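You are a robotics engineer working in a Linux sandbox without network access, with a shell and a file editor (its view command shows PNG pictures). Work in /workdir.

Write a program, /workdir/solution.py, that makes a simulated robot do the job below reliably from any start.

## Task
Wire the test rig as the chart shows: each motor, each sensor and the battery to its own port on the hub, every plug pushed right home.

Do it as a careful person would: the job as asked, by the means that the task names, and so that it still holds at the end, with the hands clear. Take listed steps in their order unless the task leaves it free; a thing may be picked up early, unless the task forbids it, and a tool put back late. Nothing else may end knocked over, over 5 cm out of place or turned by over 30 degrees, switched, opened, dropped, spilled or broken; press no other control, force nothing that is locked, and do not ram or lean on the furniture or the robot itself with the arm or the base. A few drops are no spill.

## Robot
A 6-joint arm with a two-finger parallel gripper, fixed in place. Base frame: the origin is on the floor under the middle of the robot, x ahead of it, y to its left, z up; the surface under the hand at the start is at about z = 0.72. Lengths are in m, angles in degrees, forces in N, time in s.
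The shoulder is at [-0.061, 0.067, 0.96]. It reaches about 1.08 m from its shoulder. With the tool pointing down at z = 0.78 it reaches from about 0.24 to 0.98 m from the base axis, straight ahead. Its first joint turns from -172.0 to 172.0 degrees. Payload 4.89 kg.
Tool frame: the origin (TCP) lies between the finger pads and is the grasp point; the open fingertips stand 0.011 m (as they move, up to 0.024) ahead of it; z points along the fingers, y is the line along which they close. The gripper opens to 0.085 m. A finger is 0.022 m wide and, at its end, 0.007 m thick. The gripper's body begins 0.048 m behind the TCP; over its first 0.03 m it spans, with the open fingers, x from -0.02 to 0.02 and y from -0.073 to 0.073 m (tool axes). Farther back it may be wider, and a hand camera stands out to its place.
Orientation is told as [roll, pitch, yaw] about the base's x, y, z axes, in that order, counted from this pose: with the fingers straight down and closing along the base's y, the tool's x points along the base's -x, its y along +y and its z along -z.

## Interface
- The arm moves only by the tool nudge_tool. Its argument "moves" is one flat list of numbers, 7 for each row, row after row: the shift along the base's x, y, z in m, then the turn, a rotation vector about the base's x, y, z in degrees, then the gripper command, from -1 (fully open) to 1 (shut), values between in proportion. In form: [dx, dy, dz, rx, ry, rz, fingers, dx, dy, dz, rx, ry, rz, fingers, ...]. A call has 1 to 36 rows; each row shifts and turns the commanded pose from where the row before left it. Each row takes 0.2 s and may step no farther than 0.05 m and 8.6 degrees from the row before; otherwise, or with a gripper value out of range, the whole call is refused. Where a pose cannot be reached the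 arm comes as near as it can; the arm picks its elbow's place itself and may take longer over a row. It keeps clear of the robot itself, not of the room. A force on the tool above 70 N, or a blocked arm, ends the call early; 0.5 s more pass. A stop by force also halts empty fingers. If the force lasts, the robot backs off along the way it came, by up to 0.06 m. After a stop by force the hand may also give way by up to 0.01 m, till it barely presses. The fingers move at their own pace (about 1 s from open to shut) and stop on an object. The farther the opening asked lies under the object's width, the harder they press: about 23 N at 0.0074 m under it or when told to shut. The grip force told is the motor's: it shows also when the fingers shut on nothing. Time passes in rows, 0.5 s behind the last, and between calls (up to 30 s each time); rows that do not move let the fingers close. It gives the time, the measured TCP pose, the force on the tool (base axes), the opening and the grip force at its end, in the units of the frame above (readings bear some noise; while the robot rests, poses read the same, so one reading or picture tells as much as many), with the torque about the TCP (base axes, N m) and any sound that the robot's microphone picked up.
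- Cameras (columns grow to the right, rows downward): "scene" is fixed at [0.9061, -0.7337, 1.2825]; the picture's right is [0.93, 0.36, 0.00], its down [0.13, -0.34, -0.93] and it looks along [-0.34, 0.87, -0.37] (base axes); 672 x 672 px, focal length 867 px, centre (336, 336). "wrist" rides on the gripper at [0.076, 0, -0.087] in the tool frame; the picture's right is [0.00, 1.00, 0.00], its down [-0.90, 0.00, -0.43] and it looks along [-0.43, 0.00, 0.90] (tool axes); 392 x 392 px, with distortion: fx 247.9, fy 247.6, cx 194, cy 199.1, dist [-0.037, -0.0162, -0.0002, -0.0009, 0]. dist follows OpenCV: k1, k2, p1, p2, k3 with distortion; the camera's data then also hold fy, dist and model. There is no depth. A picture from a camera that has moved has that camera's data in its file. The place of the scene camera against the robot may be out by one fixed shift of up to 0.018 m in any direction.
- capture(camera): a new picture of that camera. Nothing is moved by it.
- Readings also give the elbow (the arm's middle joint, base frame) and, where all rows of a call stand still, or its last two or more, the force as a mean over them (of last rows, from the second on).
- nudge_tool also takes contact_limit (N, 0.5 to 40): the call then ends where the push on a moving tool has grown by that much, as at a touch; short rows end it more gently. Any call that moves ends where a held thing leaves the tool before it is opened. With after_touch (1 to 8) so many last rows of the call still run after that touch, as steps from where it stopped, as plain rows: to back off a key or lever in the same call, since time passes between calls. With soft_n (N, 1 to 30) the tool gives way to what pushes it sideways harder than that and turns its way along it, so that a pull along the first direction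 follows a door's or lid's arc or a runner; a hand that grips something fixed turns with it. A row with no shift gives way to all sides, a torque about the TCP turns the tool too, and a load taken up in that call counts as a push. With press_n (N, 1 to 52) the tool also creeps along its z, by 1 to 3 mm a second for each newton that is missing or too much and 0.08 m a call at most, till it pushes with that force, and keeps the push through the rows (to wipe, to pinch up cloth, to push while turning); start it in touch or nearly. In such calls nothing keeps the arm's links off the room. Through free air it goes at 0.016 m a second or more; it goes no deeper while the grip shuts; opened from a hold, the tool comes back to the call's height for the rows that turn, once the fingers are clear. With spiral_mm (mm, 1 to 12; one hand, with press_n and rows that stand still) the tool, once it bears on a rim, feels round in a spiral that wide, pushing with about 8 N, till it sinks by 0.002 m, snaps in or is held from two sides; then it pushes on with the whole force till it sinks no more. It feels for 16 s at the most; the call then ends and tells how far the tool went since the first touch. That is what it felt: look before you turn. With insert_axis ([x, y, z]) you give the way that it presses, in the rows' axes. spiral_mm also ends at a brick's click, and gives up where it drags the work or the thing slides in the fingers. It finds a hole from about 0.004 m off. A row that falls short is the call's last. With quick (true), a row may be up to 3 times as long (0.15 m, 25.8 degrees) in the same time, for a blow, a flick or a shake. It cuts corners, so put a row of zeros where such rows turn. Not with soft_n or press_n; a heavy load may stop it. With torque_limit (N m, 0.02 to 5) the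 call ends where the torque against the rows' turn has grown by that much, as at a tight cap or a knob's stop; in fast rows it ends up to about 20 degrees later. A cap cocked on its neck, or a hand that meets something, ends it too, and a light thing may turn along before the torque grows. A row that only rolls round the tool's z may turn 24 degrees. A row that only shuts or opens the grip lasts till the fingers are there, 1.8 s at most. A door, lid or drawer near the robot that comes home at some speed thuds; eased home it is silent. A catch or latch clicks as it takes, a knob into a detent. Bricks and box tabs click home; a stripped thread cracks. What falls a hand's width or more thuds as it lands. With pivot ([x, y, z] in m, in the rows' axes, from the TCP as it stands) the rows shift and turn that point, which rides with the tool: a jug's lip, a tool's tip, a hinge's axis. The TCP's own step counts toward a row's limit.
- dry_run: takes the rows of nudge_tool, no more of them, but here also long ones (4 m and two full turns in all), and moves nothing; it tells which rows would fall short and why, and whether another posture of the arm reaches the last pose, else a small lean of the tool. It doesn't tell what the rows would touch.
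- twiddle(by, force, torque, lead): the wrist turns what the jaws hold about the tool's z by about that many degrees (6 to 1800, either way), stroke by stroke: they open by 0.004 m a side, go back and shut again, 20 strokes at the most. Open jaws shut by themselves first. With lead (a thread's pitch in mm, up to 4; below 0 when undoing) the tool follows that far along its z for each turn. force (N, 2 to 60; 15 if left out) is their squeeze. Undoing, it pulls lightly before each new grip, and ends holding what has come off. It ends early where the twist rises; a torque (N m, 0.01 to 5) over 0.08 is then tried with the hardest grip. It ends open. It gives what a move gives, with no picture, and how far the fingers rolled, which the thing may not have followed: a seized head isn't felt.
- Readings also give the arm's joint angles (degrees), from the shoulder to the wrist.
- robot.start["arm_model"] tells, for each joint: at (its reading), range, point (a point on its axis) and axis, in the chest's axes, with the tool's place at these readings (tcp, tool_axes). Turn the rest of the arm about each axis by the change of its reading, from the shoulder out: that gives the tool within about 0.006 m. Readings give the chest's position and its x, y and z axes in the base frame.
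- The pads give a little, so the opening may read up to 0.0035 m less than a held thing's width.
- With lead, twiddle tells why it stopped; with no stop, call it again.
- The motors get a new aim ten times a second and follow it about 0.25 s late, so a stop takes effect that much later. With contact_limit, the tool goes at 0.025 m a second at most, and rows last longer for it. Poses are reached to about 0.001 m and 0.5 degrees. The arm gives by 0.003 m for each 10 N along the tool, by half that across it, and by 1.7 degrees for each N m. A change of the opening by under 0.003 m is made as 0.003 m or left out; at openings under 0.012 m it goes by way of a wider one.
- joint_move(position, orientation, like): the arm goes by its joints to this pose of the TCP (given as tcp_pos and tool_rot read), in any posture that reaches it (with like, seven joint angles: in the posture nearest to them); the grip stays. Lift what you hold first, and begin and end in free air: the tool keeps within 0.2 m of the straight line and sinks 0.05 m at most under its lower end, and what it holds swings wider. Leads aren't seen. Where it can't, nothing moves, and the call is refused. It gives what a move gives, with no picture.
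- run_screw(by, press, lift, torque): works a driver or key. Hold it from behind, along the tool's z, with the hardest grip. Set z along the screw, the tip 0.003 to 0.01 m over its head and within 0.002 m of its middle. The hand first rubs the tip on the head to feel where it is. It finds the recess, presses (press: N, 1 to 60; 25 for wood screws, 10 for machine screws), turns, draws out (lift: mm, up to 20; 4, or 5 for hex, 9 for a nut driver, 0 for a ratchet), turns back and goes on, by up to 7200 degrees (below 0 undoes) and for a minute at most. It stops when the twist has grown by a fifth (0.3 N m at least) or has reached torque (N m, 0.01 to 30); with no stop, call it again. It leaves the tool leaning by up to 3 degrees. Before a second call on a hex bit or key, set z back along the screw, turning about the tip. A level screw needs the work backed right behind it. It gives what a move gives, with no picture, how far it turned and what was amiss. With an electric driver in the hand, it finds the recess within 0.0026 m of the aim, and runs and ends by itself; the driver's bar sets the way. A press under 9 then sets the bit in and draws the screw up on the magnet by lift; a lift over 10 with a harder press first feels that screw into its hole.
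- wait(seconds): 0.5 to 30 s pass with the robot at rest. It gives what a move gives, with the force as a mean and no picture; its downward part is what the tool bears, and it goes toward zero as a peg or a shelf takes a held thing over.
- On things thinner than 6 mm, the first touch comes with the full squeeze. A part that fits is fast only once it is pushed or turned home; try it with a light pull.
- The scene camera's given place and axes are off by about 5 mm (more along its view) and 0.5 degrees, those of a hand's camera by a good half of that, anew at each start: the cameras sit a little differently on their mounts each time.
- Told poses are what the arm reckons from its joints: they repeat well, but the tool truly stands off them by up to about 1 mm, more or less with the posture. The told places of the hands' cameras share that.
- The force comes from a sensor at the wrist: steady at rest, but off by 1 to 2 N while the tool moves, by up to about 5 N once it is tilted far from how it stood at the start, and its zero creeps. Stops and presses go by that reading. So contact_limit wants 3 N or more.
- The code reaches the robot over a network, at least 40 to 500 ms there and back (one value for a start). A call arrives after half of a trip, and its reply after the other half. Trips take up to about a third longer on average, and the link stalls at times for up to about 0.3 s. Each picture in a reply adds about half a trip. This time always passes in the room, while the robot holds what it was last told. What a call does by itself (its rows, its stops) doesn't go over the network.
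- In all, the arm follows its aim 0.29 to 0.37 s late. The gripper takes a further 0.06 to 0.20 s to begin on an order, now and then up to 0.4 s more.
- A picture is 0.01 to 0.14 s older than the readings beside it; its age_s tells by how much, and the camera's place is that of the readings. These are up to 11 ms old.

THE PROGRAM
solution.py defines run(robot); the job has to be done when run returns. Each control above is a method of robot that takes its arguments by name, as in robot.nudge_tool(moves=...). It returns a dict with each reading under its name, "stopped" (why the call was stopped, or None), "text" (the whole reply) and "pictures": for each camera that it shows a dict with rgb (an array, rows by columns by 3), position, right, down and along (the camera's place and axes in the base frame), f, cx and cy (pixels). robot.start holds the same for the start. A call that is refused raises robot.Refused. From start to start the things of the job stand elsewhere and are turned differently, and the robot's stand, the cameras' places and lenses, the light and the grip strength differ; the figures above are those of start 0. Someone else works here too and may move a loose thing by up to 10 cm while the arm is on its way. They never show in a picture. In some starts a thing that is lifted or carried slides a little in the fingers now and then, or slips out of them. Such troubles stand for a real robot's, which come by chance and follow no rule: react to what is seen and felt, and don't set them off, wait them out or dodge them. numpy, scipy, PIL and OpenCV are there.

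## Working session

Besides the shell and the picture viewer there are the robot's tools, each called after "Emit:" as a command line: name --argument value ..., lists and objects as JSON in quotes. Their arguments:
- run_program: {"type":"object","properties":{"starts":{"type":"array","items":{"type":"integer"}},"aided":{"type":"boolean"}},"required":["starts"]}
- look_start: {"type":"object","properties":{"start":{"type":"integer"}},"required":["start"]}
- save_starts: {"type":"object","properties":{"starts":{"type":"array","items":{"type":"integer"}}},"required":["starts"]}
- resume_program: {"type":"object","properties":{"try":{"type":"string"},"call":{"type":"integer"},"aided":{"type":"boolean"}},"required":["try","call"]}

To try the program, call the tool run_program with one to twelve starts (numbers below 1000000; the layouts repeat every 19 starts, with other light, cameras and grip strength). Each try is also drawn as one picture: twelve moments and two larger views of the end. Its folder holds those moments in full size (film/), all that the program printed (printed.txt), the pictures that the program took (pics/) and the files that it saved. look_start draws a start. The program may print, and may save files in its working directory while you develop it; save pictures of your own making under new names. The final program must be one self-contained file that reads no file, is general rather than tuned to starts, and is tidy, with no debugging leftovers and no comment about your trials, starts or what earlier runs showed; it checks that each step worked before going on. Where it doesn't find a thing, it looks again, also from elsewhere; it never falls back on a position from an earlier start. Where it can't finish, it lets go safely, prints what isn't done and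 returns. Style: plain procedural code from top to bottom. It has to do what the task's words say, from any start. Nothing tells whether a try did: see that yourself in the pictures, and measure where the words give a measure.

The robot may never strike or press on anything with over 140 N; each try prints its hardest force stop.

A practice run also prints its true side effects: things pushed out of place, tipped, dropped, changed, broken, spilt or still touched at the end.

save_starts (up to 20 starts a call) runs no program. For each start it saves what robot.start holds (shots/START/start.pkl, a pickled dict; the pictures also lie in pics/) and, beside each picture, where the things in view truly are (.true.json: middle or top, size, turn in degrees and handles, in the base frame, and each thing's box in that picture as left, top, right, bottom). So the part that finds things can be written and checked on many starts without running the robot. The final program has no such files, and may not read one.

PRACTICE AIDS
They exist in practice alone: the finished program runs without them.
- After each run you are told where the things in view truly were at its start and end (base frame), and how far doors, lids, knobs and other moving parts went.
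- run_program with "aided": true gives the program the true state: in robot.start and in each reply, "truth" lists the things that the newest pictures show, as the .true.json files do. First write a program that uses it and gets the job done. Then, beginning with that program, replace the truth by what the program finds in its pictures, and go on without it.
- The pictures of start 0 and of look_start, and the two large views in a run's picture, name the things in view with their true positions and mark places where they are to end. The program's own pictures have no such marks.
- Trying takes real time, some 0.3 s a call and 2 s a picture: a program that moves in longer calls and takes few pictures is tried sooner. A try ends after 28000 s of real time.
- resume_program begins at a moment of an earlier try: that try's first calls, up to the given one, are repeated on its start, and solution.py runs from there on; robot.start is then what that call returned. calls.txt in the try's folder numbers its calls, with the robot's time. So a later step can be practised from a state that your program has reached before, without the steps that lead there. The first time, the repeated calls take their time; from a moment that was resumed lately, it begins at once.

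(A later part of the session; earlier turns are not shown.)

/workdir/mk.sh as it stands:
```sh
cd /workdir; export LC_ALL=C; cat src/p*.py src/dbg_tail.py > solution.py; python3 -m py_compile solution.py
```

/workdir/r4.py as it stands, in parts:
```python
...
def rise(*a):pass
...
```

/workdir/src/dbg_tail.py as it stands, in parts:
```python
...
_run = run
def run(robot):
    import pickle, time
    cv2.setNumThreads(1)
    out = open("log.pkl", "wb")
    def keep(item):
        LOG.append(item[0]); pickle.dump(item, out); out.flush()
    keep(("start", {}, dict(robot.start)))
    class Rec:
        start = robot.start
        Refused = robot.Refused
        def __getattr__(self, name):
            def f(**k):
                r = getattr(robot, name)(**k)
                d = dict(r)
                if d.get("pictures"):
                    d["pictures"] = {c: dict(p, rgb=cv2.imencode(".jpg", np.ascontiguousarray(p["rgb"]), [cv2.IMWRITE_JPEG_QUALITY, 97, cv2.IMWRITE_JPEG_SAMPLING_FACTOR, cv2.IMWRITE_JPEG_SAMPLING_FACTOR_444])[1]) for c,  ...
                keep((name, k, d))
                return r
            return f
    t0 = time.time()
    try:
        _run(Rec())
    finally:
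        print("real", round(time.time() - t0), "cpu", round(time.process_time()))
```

```bash
cd /workdir; cat src/p5_leads.py src/p3_rig.py src/p3z_chart.py
```

```text
# ---------------------------------------------------------------- keeping track of the leads

UNTRACED = 40.0     # the cost of a lead whose cable cannot be followed from end to end


def all_plugs(job):
    return [plug for plugs in job["plugs"].values() for plug in plugs if plug["pose"] is not None]


def pairings(items):
    if len(items) < 2:
        yield ()
    for other in items[1:]:
        for rest in pairings([item for item in items[1:] if item != other]):
            yield ((items[0], other),) + rest


def misplaced(job, port, mate_port):
    """Whether a plug in this port is at odds with the chart, given the port of its lead's other end."""
    return bool(port) and mate_port != job["chart"][port] and (bool(mate_port) or job["chart"][port] in job["seated"])


def folded_cost(first, second):
    """How unlike the two ends of a folded lead two plugs lie."""
    if first["pose"] is None or second["pose"] is None:
        return 10.0
    ahead, aside = (second["pose"][:2] - first["pose"][:2]) @ turn(first["pose"][3])[:2, :2]
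    twist = wrap(second["pose"][3] - first["pose"][3])
    return min(30.0, (twist / 10) ** 2 + (ahead / 0.012) ** 2 + (max(abs(aside) - 0.055, 0) / 0.012) ** 2)


def moved_cost(job, before, now):
    """How unlikely it is that a plug seen now is the one that was seen before."""
    if before["port"] in job["seated"]:
        return 0.0 if before["port"] == now["port"] else 1e3
    if before["pose"] is None or now["pose"] is None:
        return 8.0
    way = np.linalg.norm(before["pose"][:2] - now["pose"][:2]) + 0.0005 * abs(wrap(before["pose"][3] - now["pose"][3]))
    return way / 0.03 if before["port"] or before.get("stirred") else 16 * (1 - np.exp(-way / 0.015)) + way / 0.025


def earlier_odds(job, plugs):
    """What each pairing of these plugs costs by all that was seen of them before."""
    numbers, colour = list(range(len(plugs))), plugs[0]["colour"]
    if colour not in job["plugs"]:
        return {pairs: sum(folded_cost(plugs[i], plugs[j]) for i, j in pairs) for pairs in pairings(numbers)}
    moved = np.array([[moved_cost(job, before, now) for now in plugs] for before in job["plugs"][colour]])
    odds = dict.fromkeys(pairings(numbers), 1e3)
    for order in itertools.permutations(numbers):
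        cost = moved[numbers, order].sum()
        for pairs, before in job["odds"][colour].items() if cost < 1e3 else ():
            now = tuple(sorted(tuple(sorted((order[i], order[j]))) for i, j in pairs))
            odds[now] = min(odds[now], before + cost)
    return odds


def traced_cost(cables, traces):
    """What the traces of a pairing cost, the worst of them together with the cable that they leave unexplained."""
    left = cables.copy()
    cv2.polylines(left, [to_cell(way).astype(np.int32) for _, way in traces], False, 0, 12)
    *others, worst = sorted(min(cost, UNTRACED) for cost, _ in traces)
    return sum(others) + min(worst + 300 * np.count_nonzero(left) / max(np.count_nonzero(cables), 1), UNTRACED)


def update_leads(job, maps, colour, loose):
    """Takes in the plugs of a colour, traces their cables and weighs anew which two are ends of one lead."""
    plugs = [dict(colour=colour, pose=seated_pose(name), port=name) for name in ports_of(colour) if name in job["seated"]] + loose
    seen, gains, traced, ways = len(plugs), cable_gains(maps, colour), {}, []
    for i, plug in enumerate(plugs):
        strides = follow_cable(gains, plug, CABLE + 0.04)
        ways.append(way_back(strides[:int(CABLE / STRIDE) + 1], 0))
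        plug.setdefault("cable", ways[i][:25])
        traced.update({(i, j): way_to(strides, plugs[j]) for j in range(i + 1, seen)})
    plugs += [dict(colour=colour, pose=None, port=None) for _ in range(len(ports_of(colour)) - seen)]
    odds = earlier_odds(job, plugs)
    cables = cable_middles(maps, colour, plugs[:seen])
    costs = {pairs: traced_cost(cables, [traced.get(pair, (UNTRACED, np.zeros((1, 2)))) for pair in pairs]) for pairs in odds}
    for pairs, cost in costs.items():
        excess = cost - min(costs.values())
        odds[pairs] += 0.1 * excess + np.clip(excess - 8, 0, 25)
    best = min(odds, key=lambda pairs: odds[pairs] + 15 * any(
        misplaced(job, plugs[i]["port"], plugs[j]["port"]) for pair in pairs for i, j in (pair, pair[::-1])))
    job["plugs"][colour], job["odds"][colour] = plugs, {pairs: min(cost - min(odds.values()), 120) for pairs, cost in odds.items()}
    for i, j in best:
        plugs[i]["mate"], plugs[j]["mate"] = plugs[j], plugs[i]
        if i < seen <= j:
            step = ways[i][-1] - ways[i][-2]
            place = ways[i][-1] + step / STRIDE * (BODY[0] / 2 + RELIEF)
            pose = np.array([*place, BODY[2] / 2, np.degrees(np.arctan2(step[1], step[0])), 0, 0])
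            plugs[j].update(pose=pose, cable=ways[i][::-1], stirred=True, sureness=0.0)
        elif j < seen and traced[i, j][0] < 60:
            plugs[i]["cable"], plugs[j]["cable"] = traced[i, j][1], traced[i, j][1][::-1]


def check_ports(job, views):
    """Notes which of the ports in sight hold a plug; gives, for those that stand out or askew, by how much."""
    proud = {}
    for name, (_, colour) in PORTS.items():
        home = seated_pose(name)
        near = nearest_views(job, views, home, 3)
        filled = clutter_at(job, near, on_plug(home, list(itertools.product((-0.01, -0.004), (-0.004, 0.004), [BODY[2] / 2])))).mean()
        if near and filled < 0.25 and name in job["seated"]:
            job["seated"].remove(name)
        if filled < 0.25:
            continue
        pose, share = fit_plug(job, near, colour, home, (0.003, 0.0006, 0.0004, 1.5, 1.5, 1.0), (0.004, 0.0025, 0.0015))
        if name not in job["seated"] and len(near) > 1 and filled > 0.7 and share > 0.8 and np.abs(pose - home)[1:3].max() < 0.0015:
            job["seated"].append(name)
        if name in job["seated"] and share > 0.5 and (home[0] - pose[0] > 0.0007 or abs(pose[1] - home[1]) > 0.002):
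            proud[name] = float(np.clip(home[0] - pose[0], 0, 0.008))
    return proud


def gone(job, views, plug):
    """Whether these views show bare table where a loose plug lay."""
    near = nearest_views(job, views, plug["pose"], 3)
    body = on_plug(plug["pose"], [(along, across, 0.005) for along in (-0.009, 0, 0.009) for across in (-0.005, 0.005)])
    return not plug["port"] and len(near) > 1 and np.median(clutter_at(job, near, body)) < 0.3


def survey(job, colours):
    """Looks over the ports and leads of these colours; where a plug is in doubt, again from more places."""
    span = [PORTS[name][0] for colour in colours for name in ports_of(colour)]
    span += [y for plug in all_plugs(job) if plug["colour"] in colours for y in plug["cable"][:, 1]]
    left, right = min(max(span) + 0.03, 0.45), max(min(span) - 0.03, -0.48)
    ys = np.linspace(left, right, max(3, int((left - right) / 0.2) + 2))
    wider = np.linspace(min(left + 0.1, 0.5), max(right - 0.1, -0.52), len(ys) + 1)
    bare, before = [], set(job["seated"])
    rise(job, 0.11)
    for rows in (((-0.08, ys), (-0.25, ys)), ((-0.16, wider), (-0.02, wider))):
        for x, line in rows:
            bare += [look_from(job, (x, y, 0.19)) for y in sorted(line, reverse=bool(tool_pose(job)[1] > line.mean()))]
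        job["proud"] = check_ports(job, bare)
        changed = [PORTS[name][1] for name in before ^ set(job["seated"])] + [plug["colour"] for plug in all_plugs(job) if gone(job, bare, plug)]
        if set(changed) - set(colours):
            return survey(job, COLOURS)
        views = [without_seated(job, view) for view in bare]
        maps = build_map(job, views)
        wanted = {colour: len(set(ports_of(colour)) - set(job["seated"])) for colour in colours}
        loose = {colour: spot_plugs(job, views, maps, colour, wanted[colour]) if wanted[colour] else [] for colour in colours}
        if all(sum(plug["sureness"] > 2.8 for plug in loose[colour]) == wanted[colour] for colour in colours):
            break
    job["views"], job["clutter"] = views, maps["above"].max(2)
    for colour in colours:
        update_leads(job, maps, colour, loose[colour])

# ---------------------------------------------------------------- finding the rig

def spot_rig(job, view):
    """Looks for the row of ports, tried on every red patch; gives a score and the rig's pose."""
    base = dict(job, rig=np.array([0.0, 0.0, TABLE_Z, 0.0]))
    places = np.array([port_place(name) for name in PORTS])
    colours = np.repeat([colour for _, colour in PORTS.values()], 4)
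    rims = (places[:, None] + [[0, 0.0105, 0], [0, -0.0105, 0], [0, 0, 0.007], [0, 0, -0.007]]).reshape(-1, 3)
    casing = (places[:, None] + [[0, 0.017, 0], [0, -0.017, 0], [0, 0, -0.017]]).reshape(-1, 3)
    bright = cv2.GaussianBlur(view["rgb"].astype(np.float32), (0, 0), 0.6).max(2)
    dark = np.clip(1.6 - 2 * bright / np.median(bright), 0, 1).astype(np.float32)
    tint = cv2.GaussianBlur(np.minimum(view["tint"], 0.6) / 0.6, (0, 0), 1.0)
    count, _, stats, centres = cv2.connectedComponentsWithStats((view["tint"][..., RED] > 0.45).astype(np.uint8))
    patches = sorted((i for i in range(1, count) if 8 < stats[i, 4] < 2500), key=lambda i: -stats[i, 4])[:25]
    yaws = np.arange(-180.0, 180.0, 0.75)
    turns = Rotation.from_euler("z", yaws[:, None], degrees=True).as_matrix()
    eye = camera_pose(base, view)[0]
    best = (0.0, None)
    rises = (0.0,) if view["on_hand"] else (-0.024, -0.012, 0.0, 0.012, 0.024)
    for patch, name, rise in itertools.product(patches, ("PWR", "BATTERY"), rises):
        anchor = point_at_height(base, view, centres[patch], PORT_Z + rise)
        if np.linalg.norm(anchor[:2]) > 1.3:
            continue
        on_rims, on_casing = (project(base, view, anchor + np.einsum("aij,pj->api", turns, points - port_place(name)))
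                              for points in (rims, casing))
        lit = sample(tint, on_rims)[:, np.arange(len(rims)), colours].reshape(len(yaws), -1, 4).mean(2)
        framed = sample(dark, on_casing).reshape(len(yaws), -1, 3).mean(2)
        scores = (lit * framed).sum(1) * (turns[:, :, 0] @ (anchor - eye) > 0)
        i = int(scores.argmax())
        if scores[i] > best[0]:
            origin = anchor - turns[i] @ port_place(name)
            best = (float(scores[i]), np.array([origin[0], origin[1], TABLE_Z, yaws[i]]))
    return best


def match_port(job, view, name, reach):
    """The pixel of a port's middle, sought within reach of where it is expected, or None."""
    centre, colour, cell = port_place(name), PORTS[name][1], 0.00025
    ray = centre - camera_pose(job, view)[0]
    corners = project(job, view, centre + [[0, y, z] for y in (-0.015, 0.015) for z in (-0.012, 0.012)])
    if np.linalg.norm(ray) > 0.36 or ray[0] < 0.38 * np.linalg.norm(ray) or not in_sight(view, corners).all():
        return None
    half, slack = 56, int(reach / cell)
    z, y = np.mgrid[-half - slack:half + slack + 1, -half - slack:half + slack + 1] * cell
    patch = sample(view["contrast"][colour], project(job, view, centre + np.stack([0 * y, y, z], -1)))
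    z, y = np.abs(np.mgrid[-half:half + 1, -half:half + 1] * cell)
    ring = (y < BEZEL[0] / 2) & (z < BEZEL[1] / 2) & ~((y < HOLES[colour][0] / 2) & (z < HOLES[colour][1] / 2))
    match = cv2.matchTemplate(patch, cv2.GaussianBlur(ring.astype(np.float32), (0, 0), 4), cv2.TM_CCOEFF_NORMED)
    _, score, _, (column, row) = cv2.minMaxLoc(match)
    if score < 0.8 or not (0 < column < 2 * slack and 0 < row < 2 * slack):
        return None
    offset = [index - slack + (a - c) / (2 * min(a - 2 * b + c, -1e-9))
              for index, (a, b, c) in ((column, match[row, column - 1:column + 2]), (row, match[row - 1:row + 2, column]))]
    return project(job, view, centre + np.array([0, *offset]) * cell)


def adjust_rig(job, views, reach):
    """Fits the rig's pose and the hand camera's mount to the ports seen; gives their number and the misfit."""
    found = []
    for view in views:
        pixels = {name: match_port(job, view, name, reach) for name in PORTS}
        names = [name for name in PORTS if pixels[name] is not None]
        if names:
            found.append((view, np.array([port_place(name) for name in names]), np.array([pixels[name] for name in names])))
    if not found:
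        return 0, np.inf

    def misfit(values):
        trial = dict(job, rig=values[:4], mount=values[4:])
        errors = [(project(trial, view, places) - pixels).ravel() for view, places, pixels in found]
        expected = np.append(values[4:] / [0.004, 0.004, 0.007, 0.007, 0.007, 0.007], (values[2] - TABLE_Z) / 0.004)
        return np.concatenate(errors + [0.4 * expected])

    fit = least_squares(misfit, np.append(job["rig"], job["mount"]), loss="soft_l1", f_scale=0.5,
                        x_scale=[0.001] * 3 + [0.1] + [0.001] * 6)
    job["rig"], job["mount"] = fit.x[:4], fit.x[4:]
    return sum(len(places) for _, places, _ in found), float(np.median(np.abs(fit.fun)))


def find_rig(job):
    """Finds the rig roughly, from the first pictures or else by looking round with the hand."""
    views = [make_view(picture, camera == "wrist") for camera, picture in job["robot"].start["pictures"].items()]
    bearing = np.degrees(np.arctan2(*job["reply"]["tcp_pos"][1::-1]))
    for swing in (0, 35, 70, -35, -70, -105, 105):
        score, pose = max((spot_rig(job, view) for view in views), key=lambda found: found[0])
        if score > 3.0:
            job["rig"] = pose
            move(job, (-0.2, 0.0, 0.30), width=FULL_OPEN)
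            move(job, (-0.14, 0.0, 0.20), pitch=-20, rest=1)
            view = look(job)
            score, pose = spot_rig(job, view)
            if score > 3.0:
                job["rig"] = pose
                if adjust_rig(job, [view], 0.012)[0] >= 4:
                    return [view]
            move(job, (-0.2, 0.0, 0.32))
        job["rig"] = np.array([0.0, 0.0, TABLE_Z, 0.0])
        way = float(np.clip(bearing + swing, -150, 150))
        move(job, 0.42 * heading(way) + [0, 0, 0.36], yaw=way, pitch=-15, width=FULL_OPEN, rest=1)
        views = [look(job), look(job, "scene")]
    return []


def calibrate(job, views):
    """Looks at the ports from many sides, which fixes both the rig's pose and the camera's mount."""
    for y in (0.0, 0.24, -0.26):
        for aside, height, yaw, pitch in ((0.04, 0.125, -35, -15), (0.0, 0.13, 0, -28), (-0.04, 0.125, 35, -15)):
            move(job, within_reach(job, (-0.075, y + aside, height), yaw, pitch), yaw, pitch, rest=1)
            views.append(look(job))
        adjust_rig(job, views, 0.008)
    for y in (-0.35, -0.225, -0.068, 0.068, 0.22, 0.30):
        views.append(look_from(job, (-0.06, y, 0.09)))
    count, misfit = adjust_rig(job, views, 0.004)
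    return count >= 25 and misfit < 0.6


# ---------------------------------------------------------------- reading the chart

def chart_rows(view):
    """The chart's rows from the top as (colour, left label, right label); none unless all are seen."""
    lines, tint = [], view["tint"][::-1, ::-1]
    for colour in COLOURS:
        strength = cv2.morphologyEx(view["contrast"][colour][::-1, ::-1], cv2.MORPH_TOPHAT, np.ones((21, 1), np.uint8))
        coloured = (strength > 22) & (tint[..., colour] > 0.1)
        count, patches, stats, _ = cv2.connectedComponentsWithStats(coloured.astype(np.uint8))
        for i in range(1, count):
            if not (70 < stats[i, 2] < 260 and stats[i, 3] < 0.25 * stats[i, 2]):
                continue
            rows, columns = np.nonzero(patches == i)
            tints = np.percentile(tint[rows, columns], 90, axis=0)
            if tints.argmax() == colour and tints[colour] > 0.4:
                firm = columns[strength[rows, columns] > 0.5 * np.percentile(strength[rows, columns], 90)]
                ends = np.array([firm.min() - 0.5, firm.max() + 0.5])
                lines.append((colour, np.column_stack([ends, np.polyval(np.polyfit(columns, rows, 1), ends)])))
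    usual = np.median([ends[:, 0] for _, ends in lines], 0) if lines else None
    lines = sorted((line for line in lines if np.abs(line[1][:, 0] - usual).max() < 0.18 * (usual[1] - usual[0])),
                   key=lambda line: line[1][:, 1].mean())[:len(DEVICES)]
    if len(lines) < len(DEVICES):
        return []
    upright = np.float32([(x, 20 + 40 * row) for row in range(len(lines)) for x in (150, 400)])
    warp = cv2.findHomography(np.float32([ends for _, ends in lines]).reshape(-1, 2), upright)[0]
    grey = np.ascontiguousarray(view["rgb"][::-1, ::-1].mean(2), np.float32)
    sheet = cv2.warpPerspective(grey, warp, (500, 40 * len(lines)), flags=cv2.INTER_CUBIC).reshape(len(lines), 40, 500)
    return [(colour, row[8:33, 24:148], row[8:33, 403:477]) for (colour, _), row in zip(lines, sheet)]


def likeness(label, word):
    """How well a label's lettering matches a word, at whatever width and height suit it best."""
    ink = np.zeros((120, 80 * len(word) + 40), np.uint8)
    cv2.putText(ink, word, (20, 95), cv2.FONT_HERSHEY_SIMPLEX, 3, 255, 11, cv2.LINE_AA)
    if word.endswith("1"):
        stem = cv2.boundingRect(ink)[0] + cv2.boundingRect(ink)[2] - 6
        cv2.line(ink, (stem - 17, 95), (stem + 17, 95), 255, 11)
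    left, top, wide, high = cv2.boundingRect(ink)
    ink = ink[top:top + high, left:left + wide].astype(np.float32)
    best = -1.0
    for tall, stretch in itertools.product((15, 17, 19), np.arange(0.9, 1.5, 0.05)):
        size = (int(stretch * tall * wide / high), tall)
        if size[0] + 4 <= label.shape[1]:
            pattern = cv2.GaussianBlur(np.pad(cv2.resize(ink, size, interpolation=cv2.INTER_AREA), 2), (0, 0), 1.2)
            best = max(best, float(cv2.matchTemplate(label, pattern, cv2.TM_CCOEFF_NORMED).max()))
    return best


def read_column(labels, words):
    """Which word each label shows, and by how much that reading beats the next best."""
    scores = np.array([[likeness(label, word) for word in words] for label in labels])
    ranked = sorted(((scores[range(len(words)), order].sum(), order) for order in itertools.permutations(range(len(words)))), reverse=True)
    margin = ranked[0][0] - ranked[1][0] if len(ranked) > 1 else 1.0
    return [words[i] for i in ranked[0][1]], margin if ranked[0][0] > 0.5 * len(words) else 0.0


def read_chart(job):
    """The pairs of ports that the chart joins; empty if it cannot be read with certainty."""
    for x, y, z, pitch in ((-0.05, 0.0, 0.235, -61), (-0.02, 0.0, 0.245, -58), (-0.05, -0.07, 0.24, -63),
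                           (-0.05, 0.07, 0.24, -63), (-0.12, 0.0, 0.24, -66), (-0.08, 0.0, 0.29, -56)):
        move(job, (x, y, z), pitch=pitch, rest=1)
        rows, links, margins = chart_rows(look(job)), [], []
        for colour in COLOURS:
            names = ports_of(colour)
            own = [row for row in rows if row[0] == colour]
            if 2 * len(own) != len(names):
                break
            devices, first = read_column([row[1] for row in own], [name for name in names if name in DEVICES])
            sockets, second = read_column([row[2] for row in own], [name for name in names if name not in DEVICES])
            links += zip(devices, sockets)
            margins += [first, second]
        if len(links) == len(DEVICES) and min(margins) > 0.08:
            return links
    return []
```

```bash
cd /workdir; cat src/p4_map.py
```

```text
# ---------------------------------------------------------------- the map of the leads

MAP_CORNER = np.array([0.03, 0.60])     # x and y of the first cell; rows run to -x, columns to -y
MAP_SHAPE = (520, 1240)
CELL = 0.001
LEVELS = (0.002, 0.0075, 0.014, 0.020, 0.026, 0.032)
STEEP = 0.62                            # the sine of the flattest line of sight that counts


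def to_cell(points):
    """Map pixels (column, row) of points in the rig's frame."""
    return ((MAP_CORNER - np.asarray(points)[..., :2]) / CELL)[..., ::-1]


def steepness(job, view, points):
    ray = points - camera_pose(job, view)[0]
    return (-ray[..., 2] / np.linalg.norm(ray, axis=-1)).astype(np.float32)


def agree(total, weights, weakest):
    """How surely a colour is at a place, from the views' weighted sum and the view that shows it least."""
    return np.minimum(total / np.maximum(weights, 1e-6)[..., None], 1.5 * weakest + 0.08)


def clutter_at(job, views, points):
    """How surely some lead is at these points, by all views that see them."""
    total, weights, weakest = 0.0, np.zeros(points.shape[:-1]), 2.0
    for view in views:
        pixels = project(job, view, points)
        weight = in_sight(view, pixels) * np.maximum(steepness(job, view, points), 0) ** 6
        weight = weight * (weight > 0.04)
        values = sample(view["tint"], pixels).max(-1, keepdims=True)
        total, weights = total + values * weight[..., None], weights + weight
        weakest = np.minimum(weakest, values + 2.0 * (weight == 0)[..., None])
    return agree(total, weights, weakest)[..., 0]


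def map_slice(job, views, level):
    """A level slice through the room over the table that tells how surely each colour is there."""
    rows, columns = np.mgrid[:MAP_SHAPE[0]:4, :MAP_SHAPE[1]:4] + 1.5
    points = np.dstack([MAP_CORNER[0] - rows * CELL, MAP_CORNER[1] - columns * CELL, np.full_like(rows, level)])
    total, weakest = np.zeros((*MAP_SHAPE, 3), np.float32), np.full((*MAP_SHAPE, 3), 2.0, np.float32)
    weights, witnesses = np.zeros((2, *MAP_SHAPE), np.float32)
    for view in views:
        pixels, steep = project(job, view, points).astype(np.float32), steepness(job, view, points)
        left, top, wide, high = cv2.boundingRect((in_sight(view, pixels) & (steep > STEEP)).astype(np.uint8))
        if wide < 2 or high < 2:
            continue
        pixels, steep = (cv2.resize(coarse[top:top + high, left:left + wide], None, fx=4, fy=4) for coarse in (pixels, steep))
        part = np.s_[4 * top + 2:4 * (top + high) - 2, 4 * left + 2:4 * (left + wide) - 2]
        pixels, steep = np.ascontiguousarray(pixels[2:-2, 2:-2]), steep[2:-2, 2:-2]
        seen = in_sight(view, pixels) & (steep > STEEP)
        values = cv2.remap(view["tint"], pixels, None, cv2.INTER_LINEAR)
        weight = seen * np.square(steep * steep * steep)
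        total[part] += values * weight[..., None]
        weights[part] += weight
        witnesses[part] += seen
        np.minimum(weakest[part], values, out=weakest[part], where=seen[..., None])
    witnesses[:int(MAP_CORNER[0] / CELL) + 9, int((MAP_CORNER[1] - 0.36) / CELL):int((MAP_CORNER[1] + 0.41) / CELL)] = 0   # the rig
    return agree(total, weights, weakest) * (witnesses >= (1 if level < 0.015 else 2))[..., None]


def build_map(job, views):
    """Maps of the three colours: at half a lying plug's height, at its top, and at any height."""
    slices = [map_slice(job, views, level) for level in LEVELS]
    strongest = cv2.dilate(np.maximum.reduce(slices[:3]), np.ones((41, 41), np.uint8))
    scale, above = np.clip(cv2.blur(strongest, (21, 21)), 0.6, 1.0), np.zeros_like(strongest)
    for level, layer in zip(LEVELS, slices):
        np.minimum(layer / scale, 1, out=layer)
        np.maximum(above, layer * (1 - 4 * level), out=above)
    return dict(low=slices[1], top=slices[2], above=above)


# ---------------------------------------------------------------- finding plugs

def outline_edges(job, view, colour, pose, reach):
    """Where a plug's outline is seen near that of the posed model, and the share of it that was found."""
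    rounding = 0.0015
    corners = CORNERS * (BODY / 2 - rounding)
    pixels = project(job, view, on_plug(pose, corners))
    place, axes = camera_pose(job, view)
    scale = view["f"] / max((pose[:3] - place) @ axes[:, 2], 0.02)
    if pixels.min() < -50 or pixels.max() > 500:
        return None
    hull = cv2.convexHull(pixels.astype(np.float32), returnPoints=False).ravel()
    points, normals = [], []
    for a, b in zip(hull, np.roll(hull, -1)):
        side = pixels[b] - pixels[a]
        length = np.linalg.norm(side)
        normal = np.array([side[1], -side[0]]) / max(length, 1e-6)
        normal *= np.sign(normal @ (pixels[a] - pixels.mean(0)))
        for share in (np.arange(int(length / 1.5)) + 0.5) / max(int(length / 1.5), 1):
            points.append(corners[a] + share * (corners[b] - corners[a]))
            normals.append(normal)
    if not points:
        return None
    points, normals = np.array(points), np.array(normals)
    rim = project(job, view, on_plug(pose, points)) + normals * rounding * scale
    tail = project(job, view, on_plug(pose, [[-BODY[0] / 2 - back, 0, 0] for back in np.linspace(0, 0.016, 9)]))
    usable = np.linalg.norm(rim[:, None] - tail, axis=2).min(1) > 0.0048 * scale
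    usable &= in_sight(view, rim + 2 * normals)
    steps = np.arange(-reach * scale - 2.5, reach * scale + 2.5, 0.25)
    lines = rim[:, None] + steps[:, None] * normals[:, None]
    strength = sample(view["contrast"][colour], lines)
    tint = sample(view["tint"], lines)
    fall = (strength[:, :-4] - strength[:, 4:])[:, 6:-6]
    inner, outer = tint[:, :-16], tint[:, 16:]
    clean = (inner[..., colour] - outer[..., colour] > 0.28) & (np.delete(outer, colour, 2).max(2) < 0.45)
    middle = (steps[:-4] + steps[4:])[6:-6] / 2
    best = (fall * clean * np.exp(-0.5 * (middle / (reach * scale)) ** 2)).argmax(1)
    rows = np.arange(len(rim))
    found = usable & clean[rows, best] & (fall[rows, best] > 4)
    weight = np.maximum(fall - 0.5 * fall[rows, best, None], 0) * (np.abs(middle - middle[best, None]) < 1.6)
    offset = (weight @ middle) / np.maximum(weight.sum(1), 1e-6)
    seen = rim + normals * (offset - rounding * scale)[:, None]
    return points[found], normals[found], seen[found], int(usable.sum())


def fit_plug(job, views, colour, pose, spread, reaches=(0.004, 0.0025, 0.0015)):
    """Fits a plug's pose to its outline in the views; gives the pose and the share of the outline that fits."""
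    guess, spread, share = np.array(pose, float), np.array(spread, float), 0.0
    pose = guess
    for reach in reaches:
        edges = [(view, found) for view in views if (found := outline_edges(job, view, colour, pose, reach))]
        if sum(len(found[0]) for _, found in edges) < 10:
            return pose, 0.0

        def misfit(change):
            return np.concatenate([((project(job, view, on_plug(guess + change * spread, points)) - seen) * normals).sum(1)
                                   for view, (points, normals, seen, _) in edges])

        def softened(change):
            errors = misfit(change)
            return np.append(np.sign(errors) * 0.6 * np.sqrt(np.log1p((errors / 0.6) ** 2)), 0.6 * change)

        change = least_squares(softened, (pose - guess) / spread, method="lm", max_nfev=80).x
        pose = guess + change * spread
        share = float((np.abs(misfit(change)) < 0.9).sum() / sum(found[3] for _, found in edges))
    return pose, share


def nearest_views(job, views, place, count):
    seeing = [view for view in views if in_sight(view, project(job, view, place[None, :3]))[0] and steepness(job, view, place[:3]) > STEEP]
    return sorted(seeing, key=lambda view: -steepness(job, view, place[:3]))[:count]


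def likely_poses(maps, colour, most):
    """The poses at which the map looks most like a plug of this colour, each with a score."""
    top, low, above = maps["top"][..., colour], maps["low"][..., colour], maps["above"]
    others = np.delete(above, colour, 2).max(2)
    solid = np.maximum(top, 0.7 * others * (cv2.blur(top, (15, 15)) > 0.25)).astype(np.float32)
    rows, columns = np.nonzero((cv2.blur(top, (15, 15)) > 0.42)[::2, ::2])
    if not len(rows):
        return []
    places = MAP_CORNER - 2 * CELL * np.column_stack([rows, columns])
    parts = [(solid, 1.5, list(itertools.product((-12, -6, 0, 6, 12), (-7, 0, 7)))),
             (top, -0.45, list(itertools.product((-12, -6, 0, 6, 12), (-12, 12)))),
             (top, -0.3, [(17, -7), (17, 0), (17, 7)]),
             (top, -0.45, list(itertools.product((-17, -21), (-8, 8)))),
             (np.maximum(low, 0.6 * others), 0.6, [(-16, -2.5), (-16, 2.5), (-19, -2), (-19, 2), (-22, 0)]),
             (np.maximum(cv2.dilate(above[..., colour], np.ones((3, 3))), 0.6 * others), 0.3, [(-27, 0), (-31, 0), (-35, 0)])]
    yaws = np.arange(-180, 180, 6.0)
    scores = np.zeros((len(yaws), len(places)))
    for (i, yaw), (image, weight, offsets) in itertools.product(enumerate(yaws), parts):
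        points = places[:, None] + 0.001 * np.array(offsets) @ turn(yaw)[:2, :2].T
        scores[i] += weight * sample(image, to_cell(points)).mean(1)
    found = []
    while len(found) < most and scores.max() > 1.0:
        i, j = np.unravel_index(scores.argmax(), scores.shape)
        found.append((float(scores[i, j]), np.array([*places[j], BODY[2] / 2, yaws[i], 0, 0])))
        away = np.linalg.norm(places - places[j], axis=1)
        scores[np.ix_(np.abs(wrap(yaws - yaws[i])) < 40, away < 0.012)] = 0
        scores[:, away < (0.014 if found[-1][0] > 1.95 else 0)] = 0
    return found


def overlap(first, second):
    """The share of a plug's body that another one covers, seen from above."""
    boxes = [((1000 * pose[0], 1000 * pose[1]), (1000 * BODY[0], 1000 * BODY[1]), pose[3]) for pose in (first, second)]
    corners = cv2.rotatedRectangleIntersection(*boxes)[1]
    return 0.0 if corners is None else cv2.contourArea(cv2.convexHull(corners)) / (1e6 * BODY[0] * BODY[1])


def spot_plugs(job, views, maps, colour, count):
    """Up to count loose plugs of a colour, judged by shape, by outline and by a cable that is no finished lead's."""
    gains, candidates, plugs = spare_gains(job, maps, colour), [], []
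    for score, pose in likely_poses(maps, colour, 2 * count + 6):
        if any(plug["sureness"] > 3.6 and overlap(plug["pose"], pose) > 0.25 for plug in candidates):
            continue
        pose, share = fit_plug(job, nearest_views(job, views, pose, 4), colour, pose, (0.004, 0.004, 0.0008, 8, 2, 2), (0.004, 0.002))
        plug = dict(colour=colour, pose=pose, port=None)
        strides = follow_cable(gains, plug, 0.12)
        tail = max(1 - strides[14][2][0] / 30, 0.0)
        candidates.append(dict(plug, sureness=score + 1.2 * share + tail, cable=way_back(strides, 0), parts=(score, share, tail)))
    for plug in sorted(candidates, key=lambda plug: -plug["sureness"]):
        if plug["sureness"] > 2.0 and all(overlap(plug["pose"], other["pose"]) < 0.25 for other in plugs):
            plugs.append(plug)
    job["cands"] = candidates, plugs
    return plugs[:count]


# ---------------------------------------------------------------- tracing cables

STRIDE = 0.005


def cable_end(plug):
    return on_plug(plug["pose"], [-BODY[0] / 2 - RELIEF, 0, 0])[:2]


def cable_gains(maps, colour):
    """What a stride over each cell earns: 3 on a cable's middle, 2 where another colour may hide it."""
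    above = maps["above"]
    own = cv2.GaussianBlur(above[..., colour], (0, 0), 1.2)
    own = own / np.clip(cv2.dilate(own, np.ones((7, 7), np.uint8)), 0.5, 1.0)
    hidden = cv2.dilate(np.delete(above, colour, 2).max(2), np.ones((3, 3), np.uint8))
    return np.maximum(5.0 * np.clip(own - 0.3, 0, 0.6), 2.0 * np.clip(2 * hidden - 0.4, 0, 1)).astype(np.float32)


def cable_middles(maps, colour, plugs):
    """A mask of the middles of a colour's cables on the table, clear of their plugs."""
    own = cv2.GaussianBlur(maps["above"][..., colour], (0, 0), 1.2)
    middles = ((own > 0.6) & (own > 0.9 * cv2.dilate(own, np.ones((7, 7), np.uint8)))).astype(np.uint8)
    middles[:int((MAP_CORNER[0] + 0.04) / CELL)] = middles[int((MAP_CORNER[0] + 0.34) / CELL):] = 0
    for plug in plugs:
        cv2.circle(middles, to_cell(plug["pose"]).astype(int).tolist(), 25, 0, -1)
    return middles


def spare_gains(job, maps, colour):
    """The gains with less to earn along the leads that are plugged in at both ends."""
    gains = cable_gains(maps, colour)
    limit = np.full_like(gains, 3.0)
    for plug in job["plugs"].get(colour, ()):
        if plug["port"] in job["seated"] and plug["mate"]["port"] in job["seated"] and plug["port"] < plug["mate"]["port"]:
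            cost, way = way_to(follow_cable(gains, plug, CABLE + 0.04), plug["mate"])
            if cost < 80:
                cv2.polylines(limit, [np.round(to_cell(way)).astype(np.int32)], False, 1.5, 5)
    return np.minimum(gains, limit)


def follow_cable(gains, plug, length):
    """The likely ways of a plug's cable: for each stride their places, headings, costs and earlier strides."""
    bends = np.radians(np.arange(-28, 29, 4.0))
    places = cable_end(plug) + np.outer([-0.001, 0, 0.001], heading(plug["pose"][3] + 90)[:2])
    angles, totals = np.full(3, np.radians(plug["pose"][3] + 180)), np.zeros(3)
    strides = [(places, angles, totals, np.zeros(3, int))]
    for _ in range(int(length / STRIDE)):
        parent = np.repeat(np.arange(len(places)), len(bends))
        angles = (angles[:, None] + bends).ravel()
        stride = STRIDE * np.column_stack([np.cos(angles), np.sin(angles)])
        places = places[parent] + stride
        cost = 3.0 - (sample(gains, to_cell(places)) + sample(gains, to_cell(places - stride / 2))) / 2
        totals = (totals[:, None] + (bends / np.radians(16)) ** 2).ravel() + cost
        order = np.flatnonzero(totals < totals.min() + 35)
        order = order[np.argsort(totals[order])]
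        cells = np.round(np.column_stack([places[order] / 0.002, np.degrees(angles[order]) / 8])).astype(np.int64)
        keep = order[np.sort(np.unique(cells @ [1 << 24, 1 << 12, 1], return_index=True)[1])[:1200]]
        places, angles, totals = places[keep], angles[keep], totals[keep]
        strides.append((places, angles, totals, parent[keep]))
    return strides


def way_back(strides, index):
    """The points of the way that ends at this index in the last stride."""
    points = []
    for places, _, _, parent in strides[::-1]:
        points.append(places[index])
        index = parent[index]
    return np.array(points[::-1])


def way_to(strides, plug):
    """The cost and the points of the best way that enters this plug after about one cable's length."""
    best = (np.inf, 0, 0)
    for count in range(int((CABLE - 0.06) / STRIDE), len(strides)):
        places, angles, totals, _ = strides[count]
        ahead, aside = ((cable_end(plug) - places) @ turn(plug["pose"][3])[:2, :2]).T
        kink = wrap(np.degrees(angles) - plug["pose"][3])
        wrong = np.abs(count * STRIDE + ahead - CABLE) / 0.008
        costs = totals + (aside / 0.002) ** 2 + (kink / 18) ** 2 + np.minimum(wrong, 2) * wrong + 1e3 * (np.abs(ahead) > 0.004)
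        best = min(best, (float(costs.min()), count, int(costs.argmin())))
    return best[0], way_back(strides[:best[1] + 1], best[2])
```

```bash
cd /workdir; python3 - <<'E'
s=open('src/dbg_tail.py').read()
s=s.replace("""    try:
        _run(Rec())
""","""    try:
        if robot.start["t"] > 1:
            global prepare
            def prepare(job):
                saved = pickle.load(open(open("/workdir/resume.txt").read().strip(), "rb"))
                job.update({k: v for k, v in saved.items() if k != "reply"})
                job["reply"] = saved["reply"]
                rise(job, 0.19)
        _run(Rec())
""")
open('src/dbg_tail.py','w').write(s)
E
echo /workdir/runs/012_start0/job_0853.pkl > resume.txt; sh mk.sh; ls runs/012_start0/job_* | head -50; sed -n 848,860p runs/012_start0/calls.txt | cut -c1-200; grep -n "" runs/012_start0/notes.txt | sed -n 1,400p | awk -F'[][]' '$2>=700 && $2<=1000' | cut -c1-150
```

```text
runs/012_start0/job_0058.pkl
runs/012_start0/job_0096.pkl
runs/012_start0/job_0138.pkl
runs/012_start0/job_0176.pkl
runs/012_start0/job_0213.pkl
runs/012_start0/job_0253.pkl
runs/012_start0/job_0290.pkl
runs/012_start0/job_0340.pkl
runs/012_start0/job_0402.pkl
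runs/012_start0/job_0455.pkl
runs/012_start0/job_0498.pkl
runs/012_start0/job_0545.pkl
runs/012_start0/job_0584.pkl
runs/012_start0/job_0628.pkl
runs/012_start0/job_0671.pkl
runs/012_start0/job_0708.pkl
runs/012_start0/job_0747.pkl
runs/012_start0/job_0782.pkl
runs/012_start0/job_0853.pkl
runs/012_start0/job_0907.pkl
runs/012_start0/job_0958.pkl
runs/012_start0/job_1008.pkl
runs/012_start0/job_1059.pkl
runs/012_start0/job_1113.pkl
runs/012_start0/job_1151.pkl
runs/012_start0/job_1214.pkl
runs/012_start0/job_1249.pkl
runs/012_start0/job_1283.pkl
runs/012_start0/job_1317.pkl
runs/012_start0/job_1373.pkl
runs/012_start0/job_1402.pkl
runs/012_start0/job_1431.pkl
runs/012_start0/job_1466.pkl
runs/012_start0/job_1495.pkl
runs/012_start0/job_1524.pkl
runs/012_start0/job_1558.pkl
runs/012_start0/job_1601.pkl
runs/012_start0/job_1660.pkl
runs/012_start0/job_1723.pkl
runs/012_start0/job_1764.pkl
runs/012_start0/job_1807.pkl
runs/012_start0/job_1842.pkl
runs/012_start0/job_1979.pkl
848 1482.7 s nudge_tool
849 1482.8 s capture
850 1485.0 s nudge_tool
851 1485.1 s capture
852 1487.2 s nudge_tool
853 1487.4 s capture
854 1504.4 s nudge_tool
855 1504.5 s capture
856 1506.0 s nudge_tool
857 1506.2 s capture
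858 1507.7 s nudge_tool
859 1507.8 s capture
860 1509.7 s nudge_tool
86:[708] survey 8  s8 B[np.float64(4.5), np.float64(4.4), np.float64(4.4), np.float64(4.4), np.float64(3.7), np.float64(3.6)] m54 cpu 12
87:[708] t=1246 B>227 [-64. 168.]
88:[716]   pose [-64.  168.7   7.5   6.3   0.    0. ] c0 a-2 h-2 L0
89:[723]   opening 17.9
90:[728]   put True [-81. 227.  29.]
91:[747] survey 8  s8 B[np.float64(4.5), np.float64(4.4), np.float64(4.4), np.float64(4.4), np.float64(3.7), np.float64(3.7)] m50 cpu 12
92:[747] t=1311 ARM [-118.   41.]
93:[755]   pose [-118.4   41.4    7.5   84.9    0.     0. ] cinf 
94:[760]   pinch 13 2.0 [  3. -80.]
95:[782] survey 8  s8 B[np.float64(4.4), np.float64(4.4), np.float64(4.4), np.float64(4.4), np.float64(3.9), np.float64(3.6)] m56 cpu 11
96:[782] t=1374 ARM [-140.   19.]
97:[790]   pose [-140.9   18.7    7.5   81.9    0.     0. ] c0 a-2 h-2 L0
98:[796]   opening 17.9
99:[801]   offset 1.0
100:[805]    push gap 0.3 heard: snap
101:[853] survey 22  s9 B[np.float64(4.4), np.float64(4.4), np.float64(4.4), np.float64(4.4), 0.0] m34 cpu 20
102:[853] t=1487 M1 [-182. -178.]
103:[861]   pose [-181.7 -178.     7.5 -128.     0.     0. ] cinf 
104:[865]   pinch 9 2.8 [28. 96.]
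105:[907] survey 18  s9 B[np.float64(4.4), np.float64(4.4), np.float64(4.4), np.float64(4.4), 0.0] m38 cpu 21
106:[907] proud {'COLOUR': 0.0}
107:[911]   press COLOUR False 0.0
108:[958] survey 22  s9 B[np.float64(4.4), np.float64(4.4), np.float64(4.4), np.float64(4.4), 0.0] m38 R[] m Y[] m120 cpu 30
109:[958] proud {'COLOUR': 2.8}
110:[961]   press COLOUR False 0.0
```

```bash
cd /workdir; cat maps.py; python3 maps.py 012_start0 760 860
```

```text
import sys,glob,cv2,numpy as np
d=sys.argv[1];a,b=int(sys.argv[2]),int(sys.argv[3]);x0,x1=(int(sys.argv[4]),int(sys.argv[5])) if len(sys.argv)>4 else (130,1130)
fs=[f for f in sorted(glob.glob(d+'/map_*.png')) if a<=int(f[-8:-4])<=b];o=[]
for f in fs:
    im=cv2.imread(f);im[395:430,130:230]=40;im=im[15:345,x0:x1].copy();cv2.putText(im,f[-8:-4],(5,320),0,0.7,(255,255,255),2);im[-1]=200;im[:,-1]=200;o.append(im)
n=max(1,2000//(x1-x0))
while len(o)%n:o.append(o[0]*0)
im=np.vstack([np.hstack(o[i:i+n]) for i in range(0,len(o),n)]);cv2.imwrite('v/a.png',im);print(len(fs),im.shape)Traceback (most recent call last):
  File "/workdir/maps.py", line 8, in <module>
    im=np.vstack([np.hstack(o[i:i+n]) for i in range(0,len(o),n)]);cv2.imwrite('v/a.png',im);print(len(fs),im.shape)
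    return _nx.concatenate(arrs, 0, dtype=dtype, casting=casting)
           ~~~~~~~~~~~~~~~^^^^^^^^^^^^^^^^^^^^^^^^^^^^^^^^^^^^^^^
ValueError: need at least one array to concatenate
```

```bash
cd /workdir; python3 maps.py runs/012_start0 740 910; python3 - <<'E'
import pickle
j=pickle.load(open('/workdir/runs/012_start0/job_0853.pkl','rb'));print(j.keys()); print(j['seated'], j['tries'], j['setbacks'])
E
```

```text
4 (660, 2000, 3)
dict_keys(['reply', 'rig', 'mount', 'width', 'heard', 'chart', 'seated', 'proud', 'plugs', 'odds', 'tries', 'setbacks', 'last', 'cands'])
['TOUCH', 'S3', 'BATTERY', 'PWR', 'S1', 'COLOUR', 'S2', 'RANGE', 'ARM'] Counter({('S3', 'TOUCH'): 4, 'S3': 2, 'S2': 2, ('ARM', 'M1'): 2, 'ARM': 2, 'TOUCH': 1, 'BATTERY': 1, 'PWR': 1, 'S1': 1, 'COLOUR': 1, 'RANGE': 1}) 0
```

View /workdir/v/a.png

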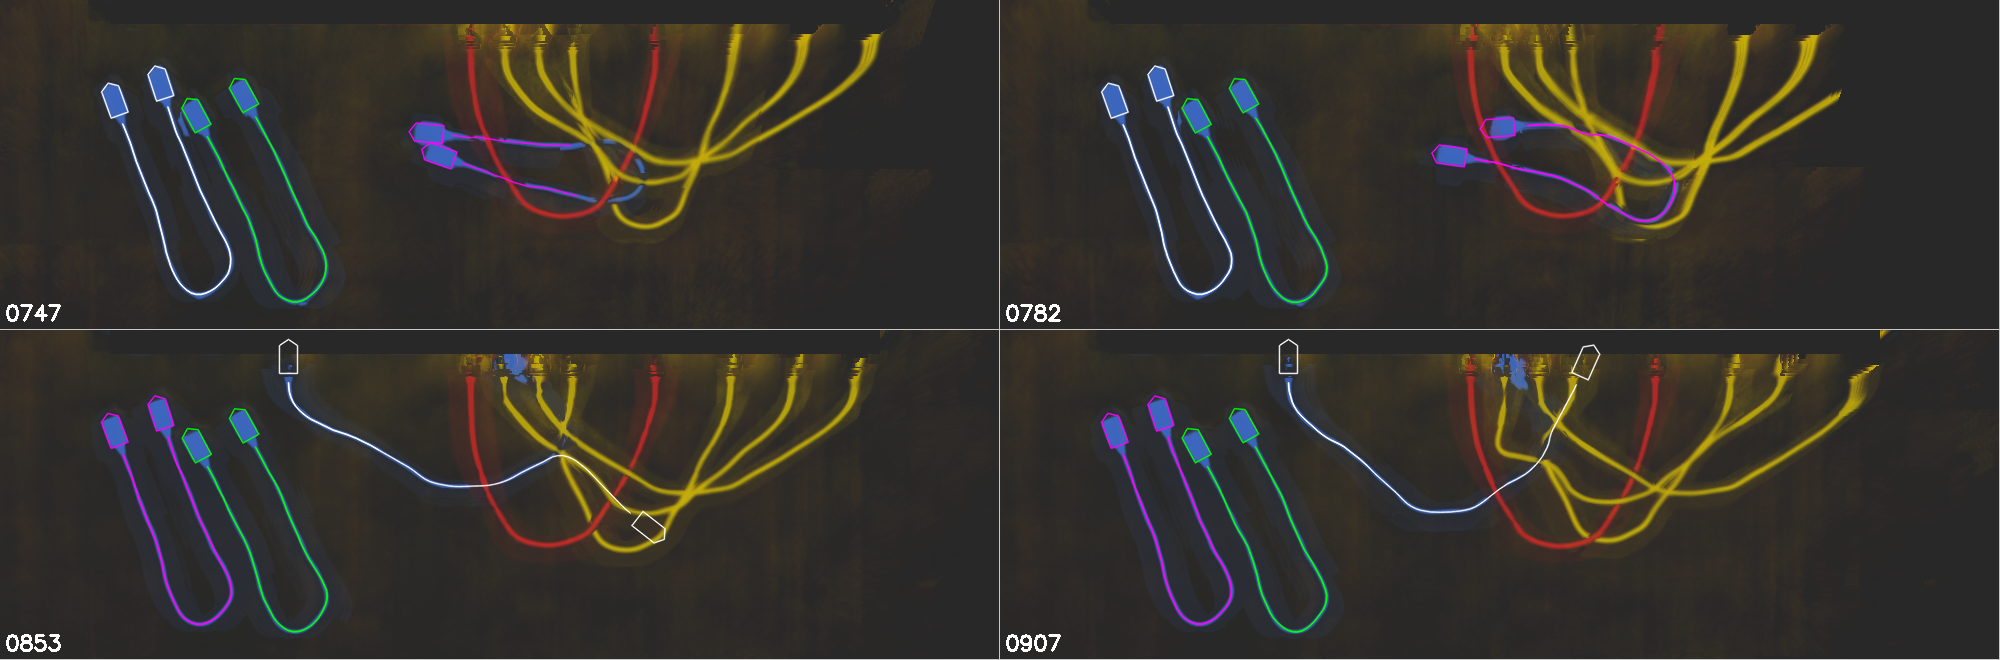

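Emit:
resume_program --try "012_start0" --call 853 --aided true

```text
start 0: the program ran to its end; ended at 2233 s after 470 calls; force stops 0; side effects: none; picture: runs/013_start0/film.png
truly, at the start (base frame, m): blue lead middle [0.256, 0.481, 0.723]; blue plug middle [0.284, 0.605, 0.727], turned -24.0 degrees; blue plug middle [0.33, 0.585, 0.727], turned -24.0 degrees; blue lead middle [0.336, 0.407, 0.723]; blue plug middle [0.394, 0.52, 0.727], turned -39.0 degrees; blue plug middle [0.433, 0.488, 0.727], turned -39.0 degrees; blue lead middle [0.379, 0.288, 0.725]; blue plug middle [0.435, 0.407, 0.727], turned -36.0 degrees; blue plug middle [0.469, 0.371, 0.727], turned -39.0 degrees; red lead middle [0.433, 0.375, 0.728]; red plug middle [0.539, 0.438, 0.727], turned -72.0 degrees; red plug middle [0.555, 0.391, 0.727], turned -71.0 degrees; yellow lead middle [0.44, 0.232, 0.724]; yellow plug middle [0.533, 0.314, 0.727], turned -60.0 degrees; yellow plug middle [0.559, 0.272, 0.727], turned -61.0 degrees; yellow lead middle [0.668, 0.118, 0.725]
truly, at the end (base frame, m): blue lead middle [0.373, 0.472, 0.738]; blue plug middle [0.353, 0.639, 0.752], turned -45.0 degrees; blue plug middle [0.54, 0.453, 0.752], turned -45.0 degrees; blue lead middle [0.407, 0.428, 0.736]; blue plug middle [0.406, 0.586, 0.752], turned -45.0 degrees; blue plug middle [0.564, 0.429, 0.752], turned -45.0 degrees; blue lead middle [0.398, 0.429, 0.732]; blue plug middle [0.459, 0.533, 0.752], turned -45.0 degrees; red lead middle [0.569, 0.258, 0.738]; red plug middle [0.587, 0.403, 0.752], turned -45.0 degrees; red plug middle [0.718, 0.272, 0.752], turned -45.0 degrees; yellow lead middle [0.62, 0.21, 0.733]; yellow plug middle [0.659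, 0.331, 0.752], turned -45.0 degrees; yellow plug middle [0.771, 0.219, 0.752], turned -45.0 degrees; yellow lead middle [0.683, 0.179, 0.739]; yellow plug middle [0.635, 0.355, 0.752], turned -45.0 degrees
All seven leads are wired as the chart shows.
real 900 cpu 82
```

```bash
cd /workdir; sed 's/np.float64//g' runs/013_start0/notes.txt | cut -c1-130; python3 maps.py runs/013_start0 0 250 300 1100
```

```text
[46] survey 22  s9 B[(4.4), (4.4), (4.4), (4.4), 0.0] m40 R[] m Y[] m120 cpu 14
[46] t=1542 M1 [-182. -176.]
[54]   pose [-182.3 -176.     7.5 -132.     0.     0. ] cinf 
[58]   pinch 41/38 3.6 [  6. 120.]
[100] survey 18  s9 B[(4.4), (4.4), (4.4), (4.4), 0.0] m26 cpu 10
[100] t=1630 M1 [ -97. -115.]
[108]   pose [ -99.6 -111.3    9.1  -52.5    8.7    1.3] c60 a24 h-2 L0
[112]   pinch 24/21 2.8 [-71.  97.]
[134] survey 8  s9 B[(4.5), (4.4), (4.4), (4.4), (4.1)] m53 cpu 6
[134] t=1688 M1 [-160.   -9.]
[142]   pose [-160.6   -9.2    7.5  -42.4    0.     0. ] c3 a-8 h-8 L0
[150]   opening 17.9
[154]   offset -0.0
[160]    push gap -1.9 heard: snap
[180] survey 8  s10 B[(4.4), (4.4), (4.4), (4.4)] m65 cpu 7
[180] t=1761 M3 [-80. 234.]
[188]   pose [-80.6 234.1   7.5  15.9   0.    0. ] c2 a-2 h-2 L0
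[193]   opening 17.9
[198]   offset 0.5
[203]    push gap -0.1 heard: snap
[219] survey 6  s11 B[(4.5), (4.5), (4.4)] m50 cpu 6
[219] t=1826 RIGHT [-100.  272.]
[227]   pose [-100.3  272.     7.5   42.4    0.     0. ] c0 a-2 h-2 L0
[234]   opening 17.9
[238]   offset 0.2
[240]    push gap -0.4 heard: snap
[256] survey 6  s12 B[(4.4), (4.4)] m81 cpu 7
[256] t=1888 M2 [-70. 310.]
[264]   pose [-69.5 309.6   7.5  17.5   0.    0. ] c2 a-2 h-2 L0
[269]   opening 17.9
[274]   offset 0.5
[279]    push gap -0.1 heard: snap
[295] survey 6  s13 B[(4.4)] m102 cpu 6
[295] t=1955 LEFT [-86. 351.]
[303]   pose [-86.  351.3   7.5  54.5   0.    0. ] c0 a-2 h-2 L0
[310]   opening 17.9
[314]   offset 0.7
[316]    push gap -0.2 heard: snap
[332] survey 6  s14 B[] m113 cpu 8
[340]   press LEFT True 0.3
[350]   press RIGHT True 0.4
[357]   press ARM True 0.4
[367]   press M1 True 0.8
[374]   press M2 True 0.4
[381]   press M3 True 0.4
[391]   press PWR True 0.4
[398]   press S1 True 0.4
[405]   press S2 True 0.1
[413]   press S3 True 0.1
[420]   press BATTERY True 0.3
[428]   press TOUCH True 0.3
[436]   press COLOUR True 1.0
[446]   press RANGE True 0.6
[469] survey 10  s14 B[] m120 R[] m Y[] m120 cpu 9
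5 (990, 1600, 3)
```

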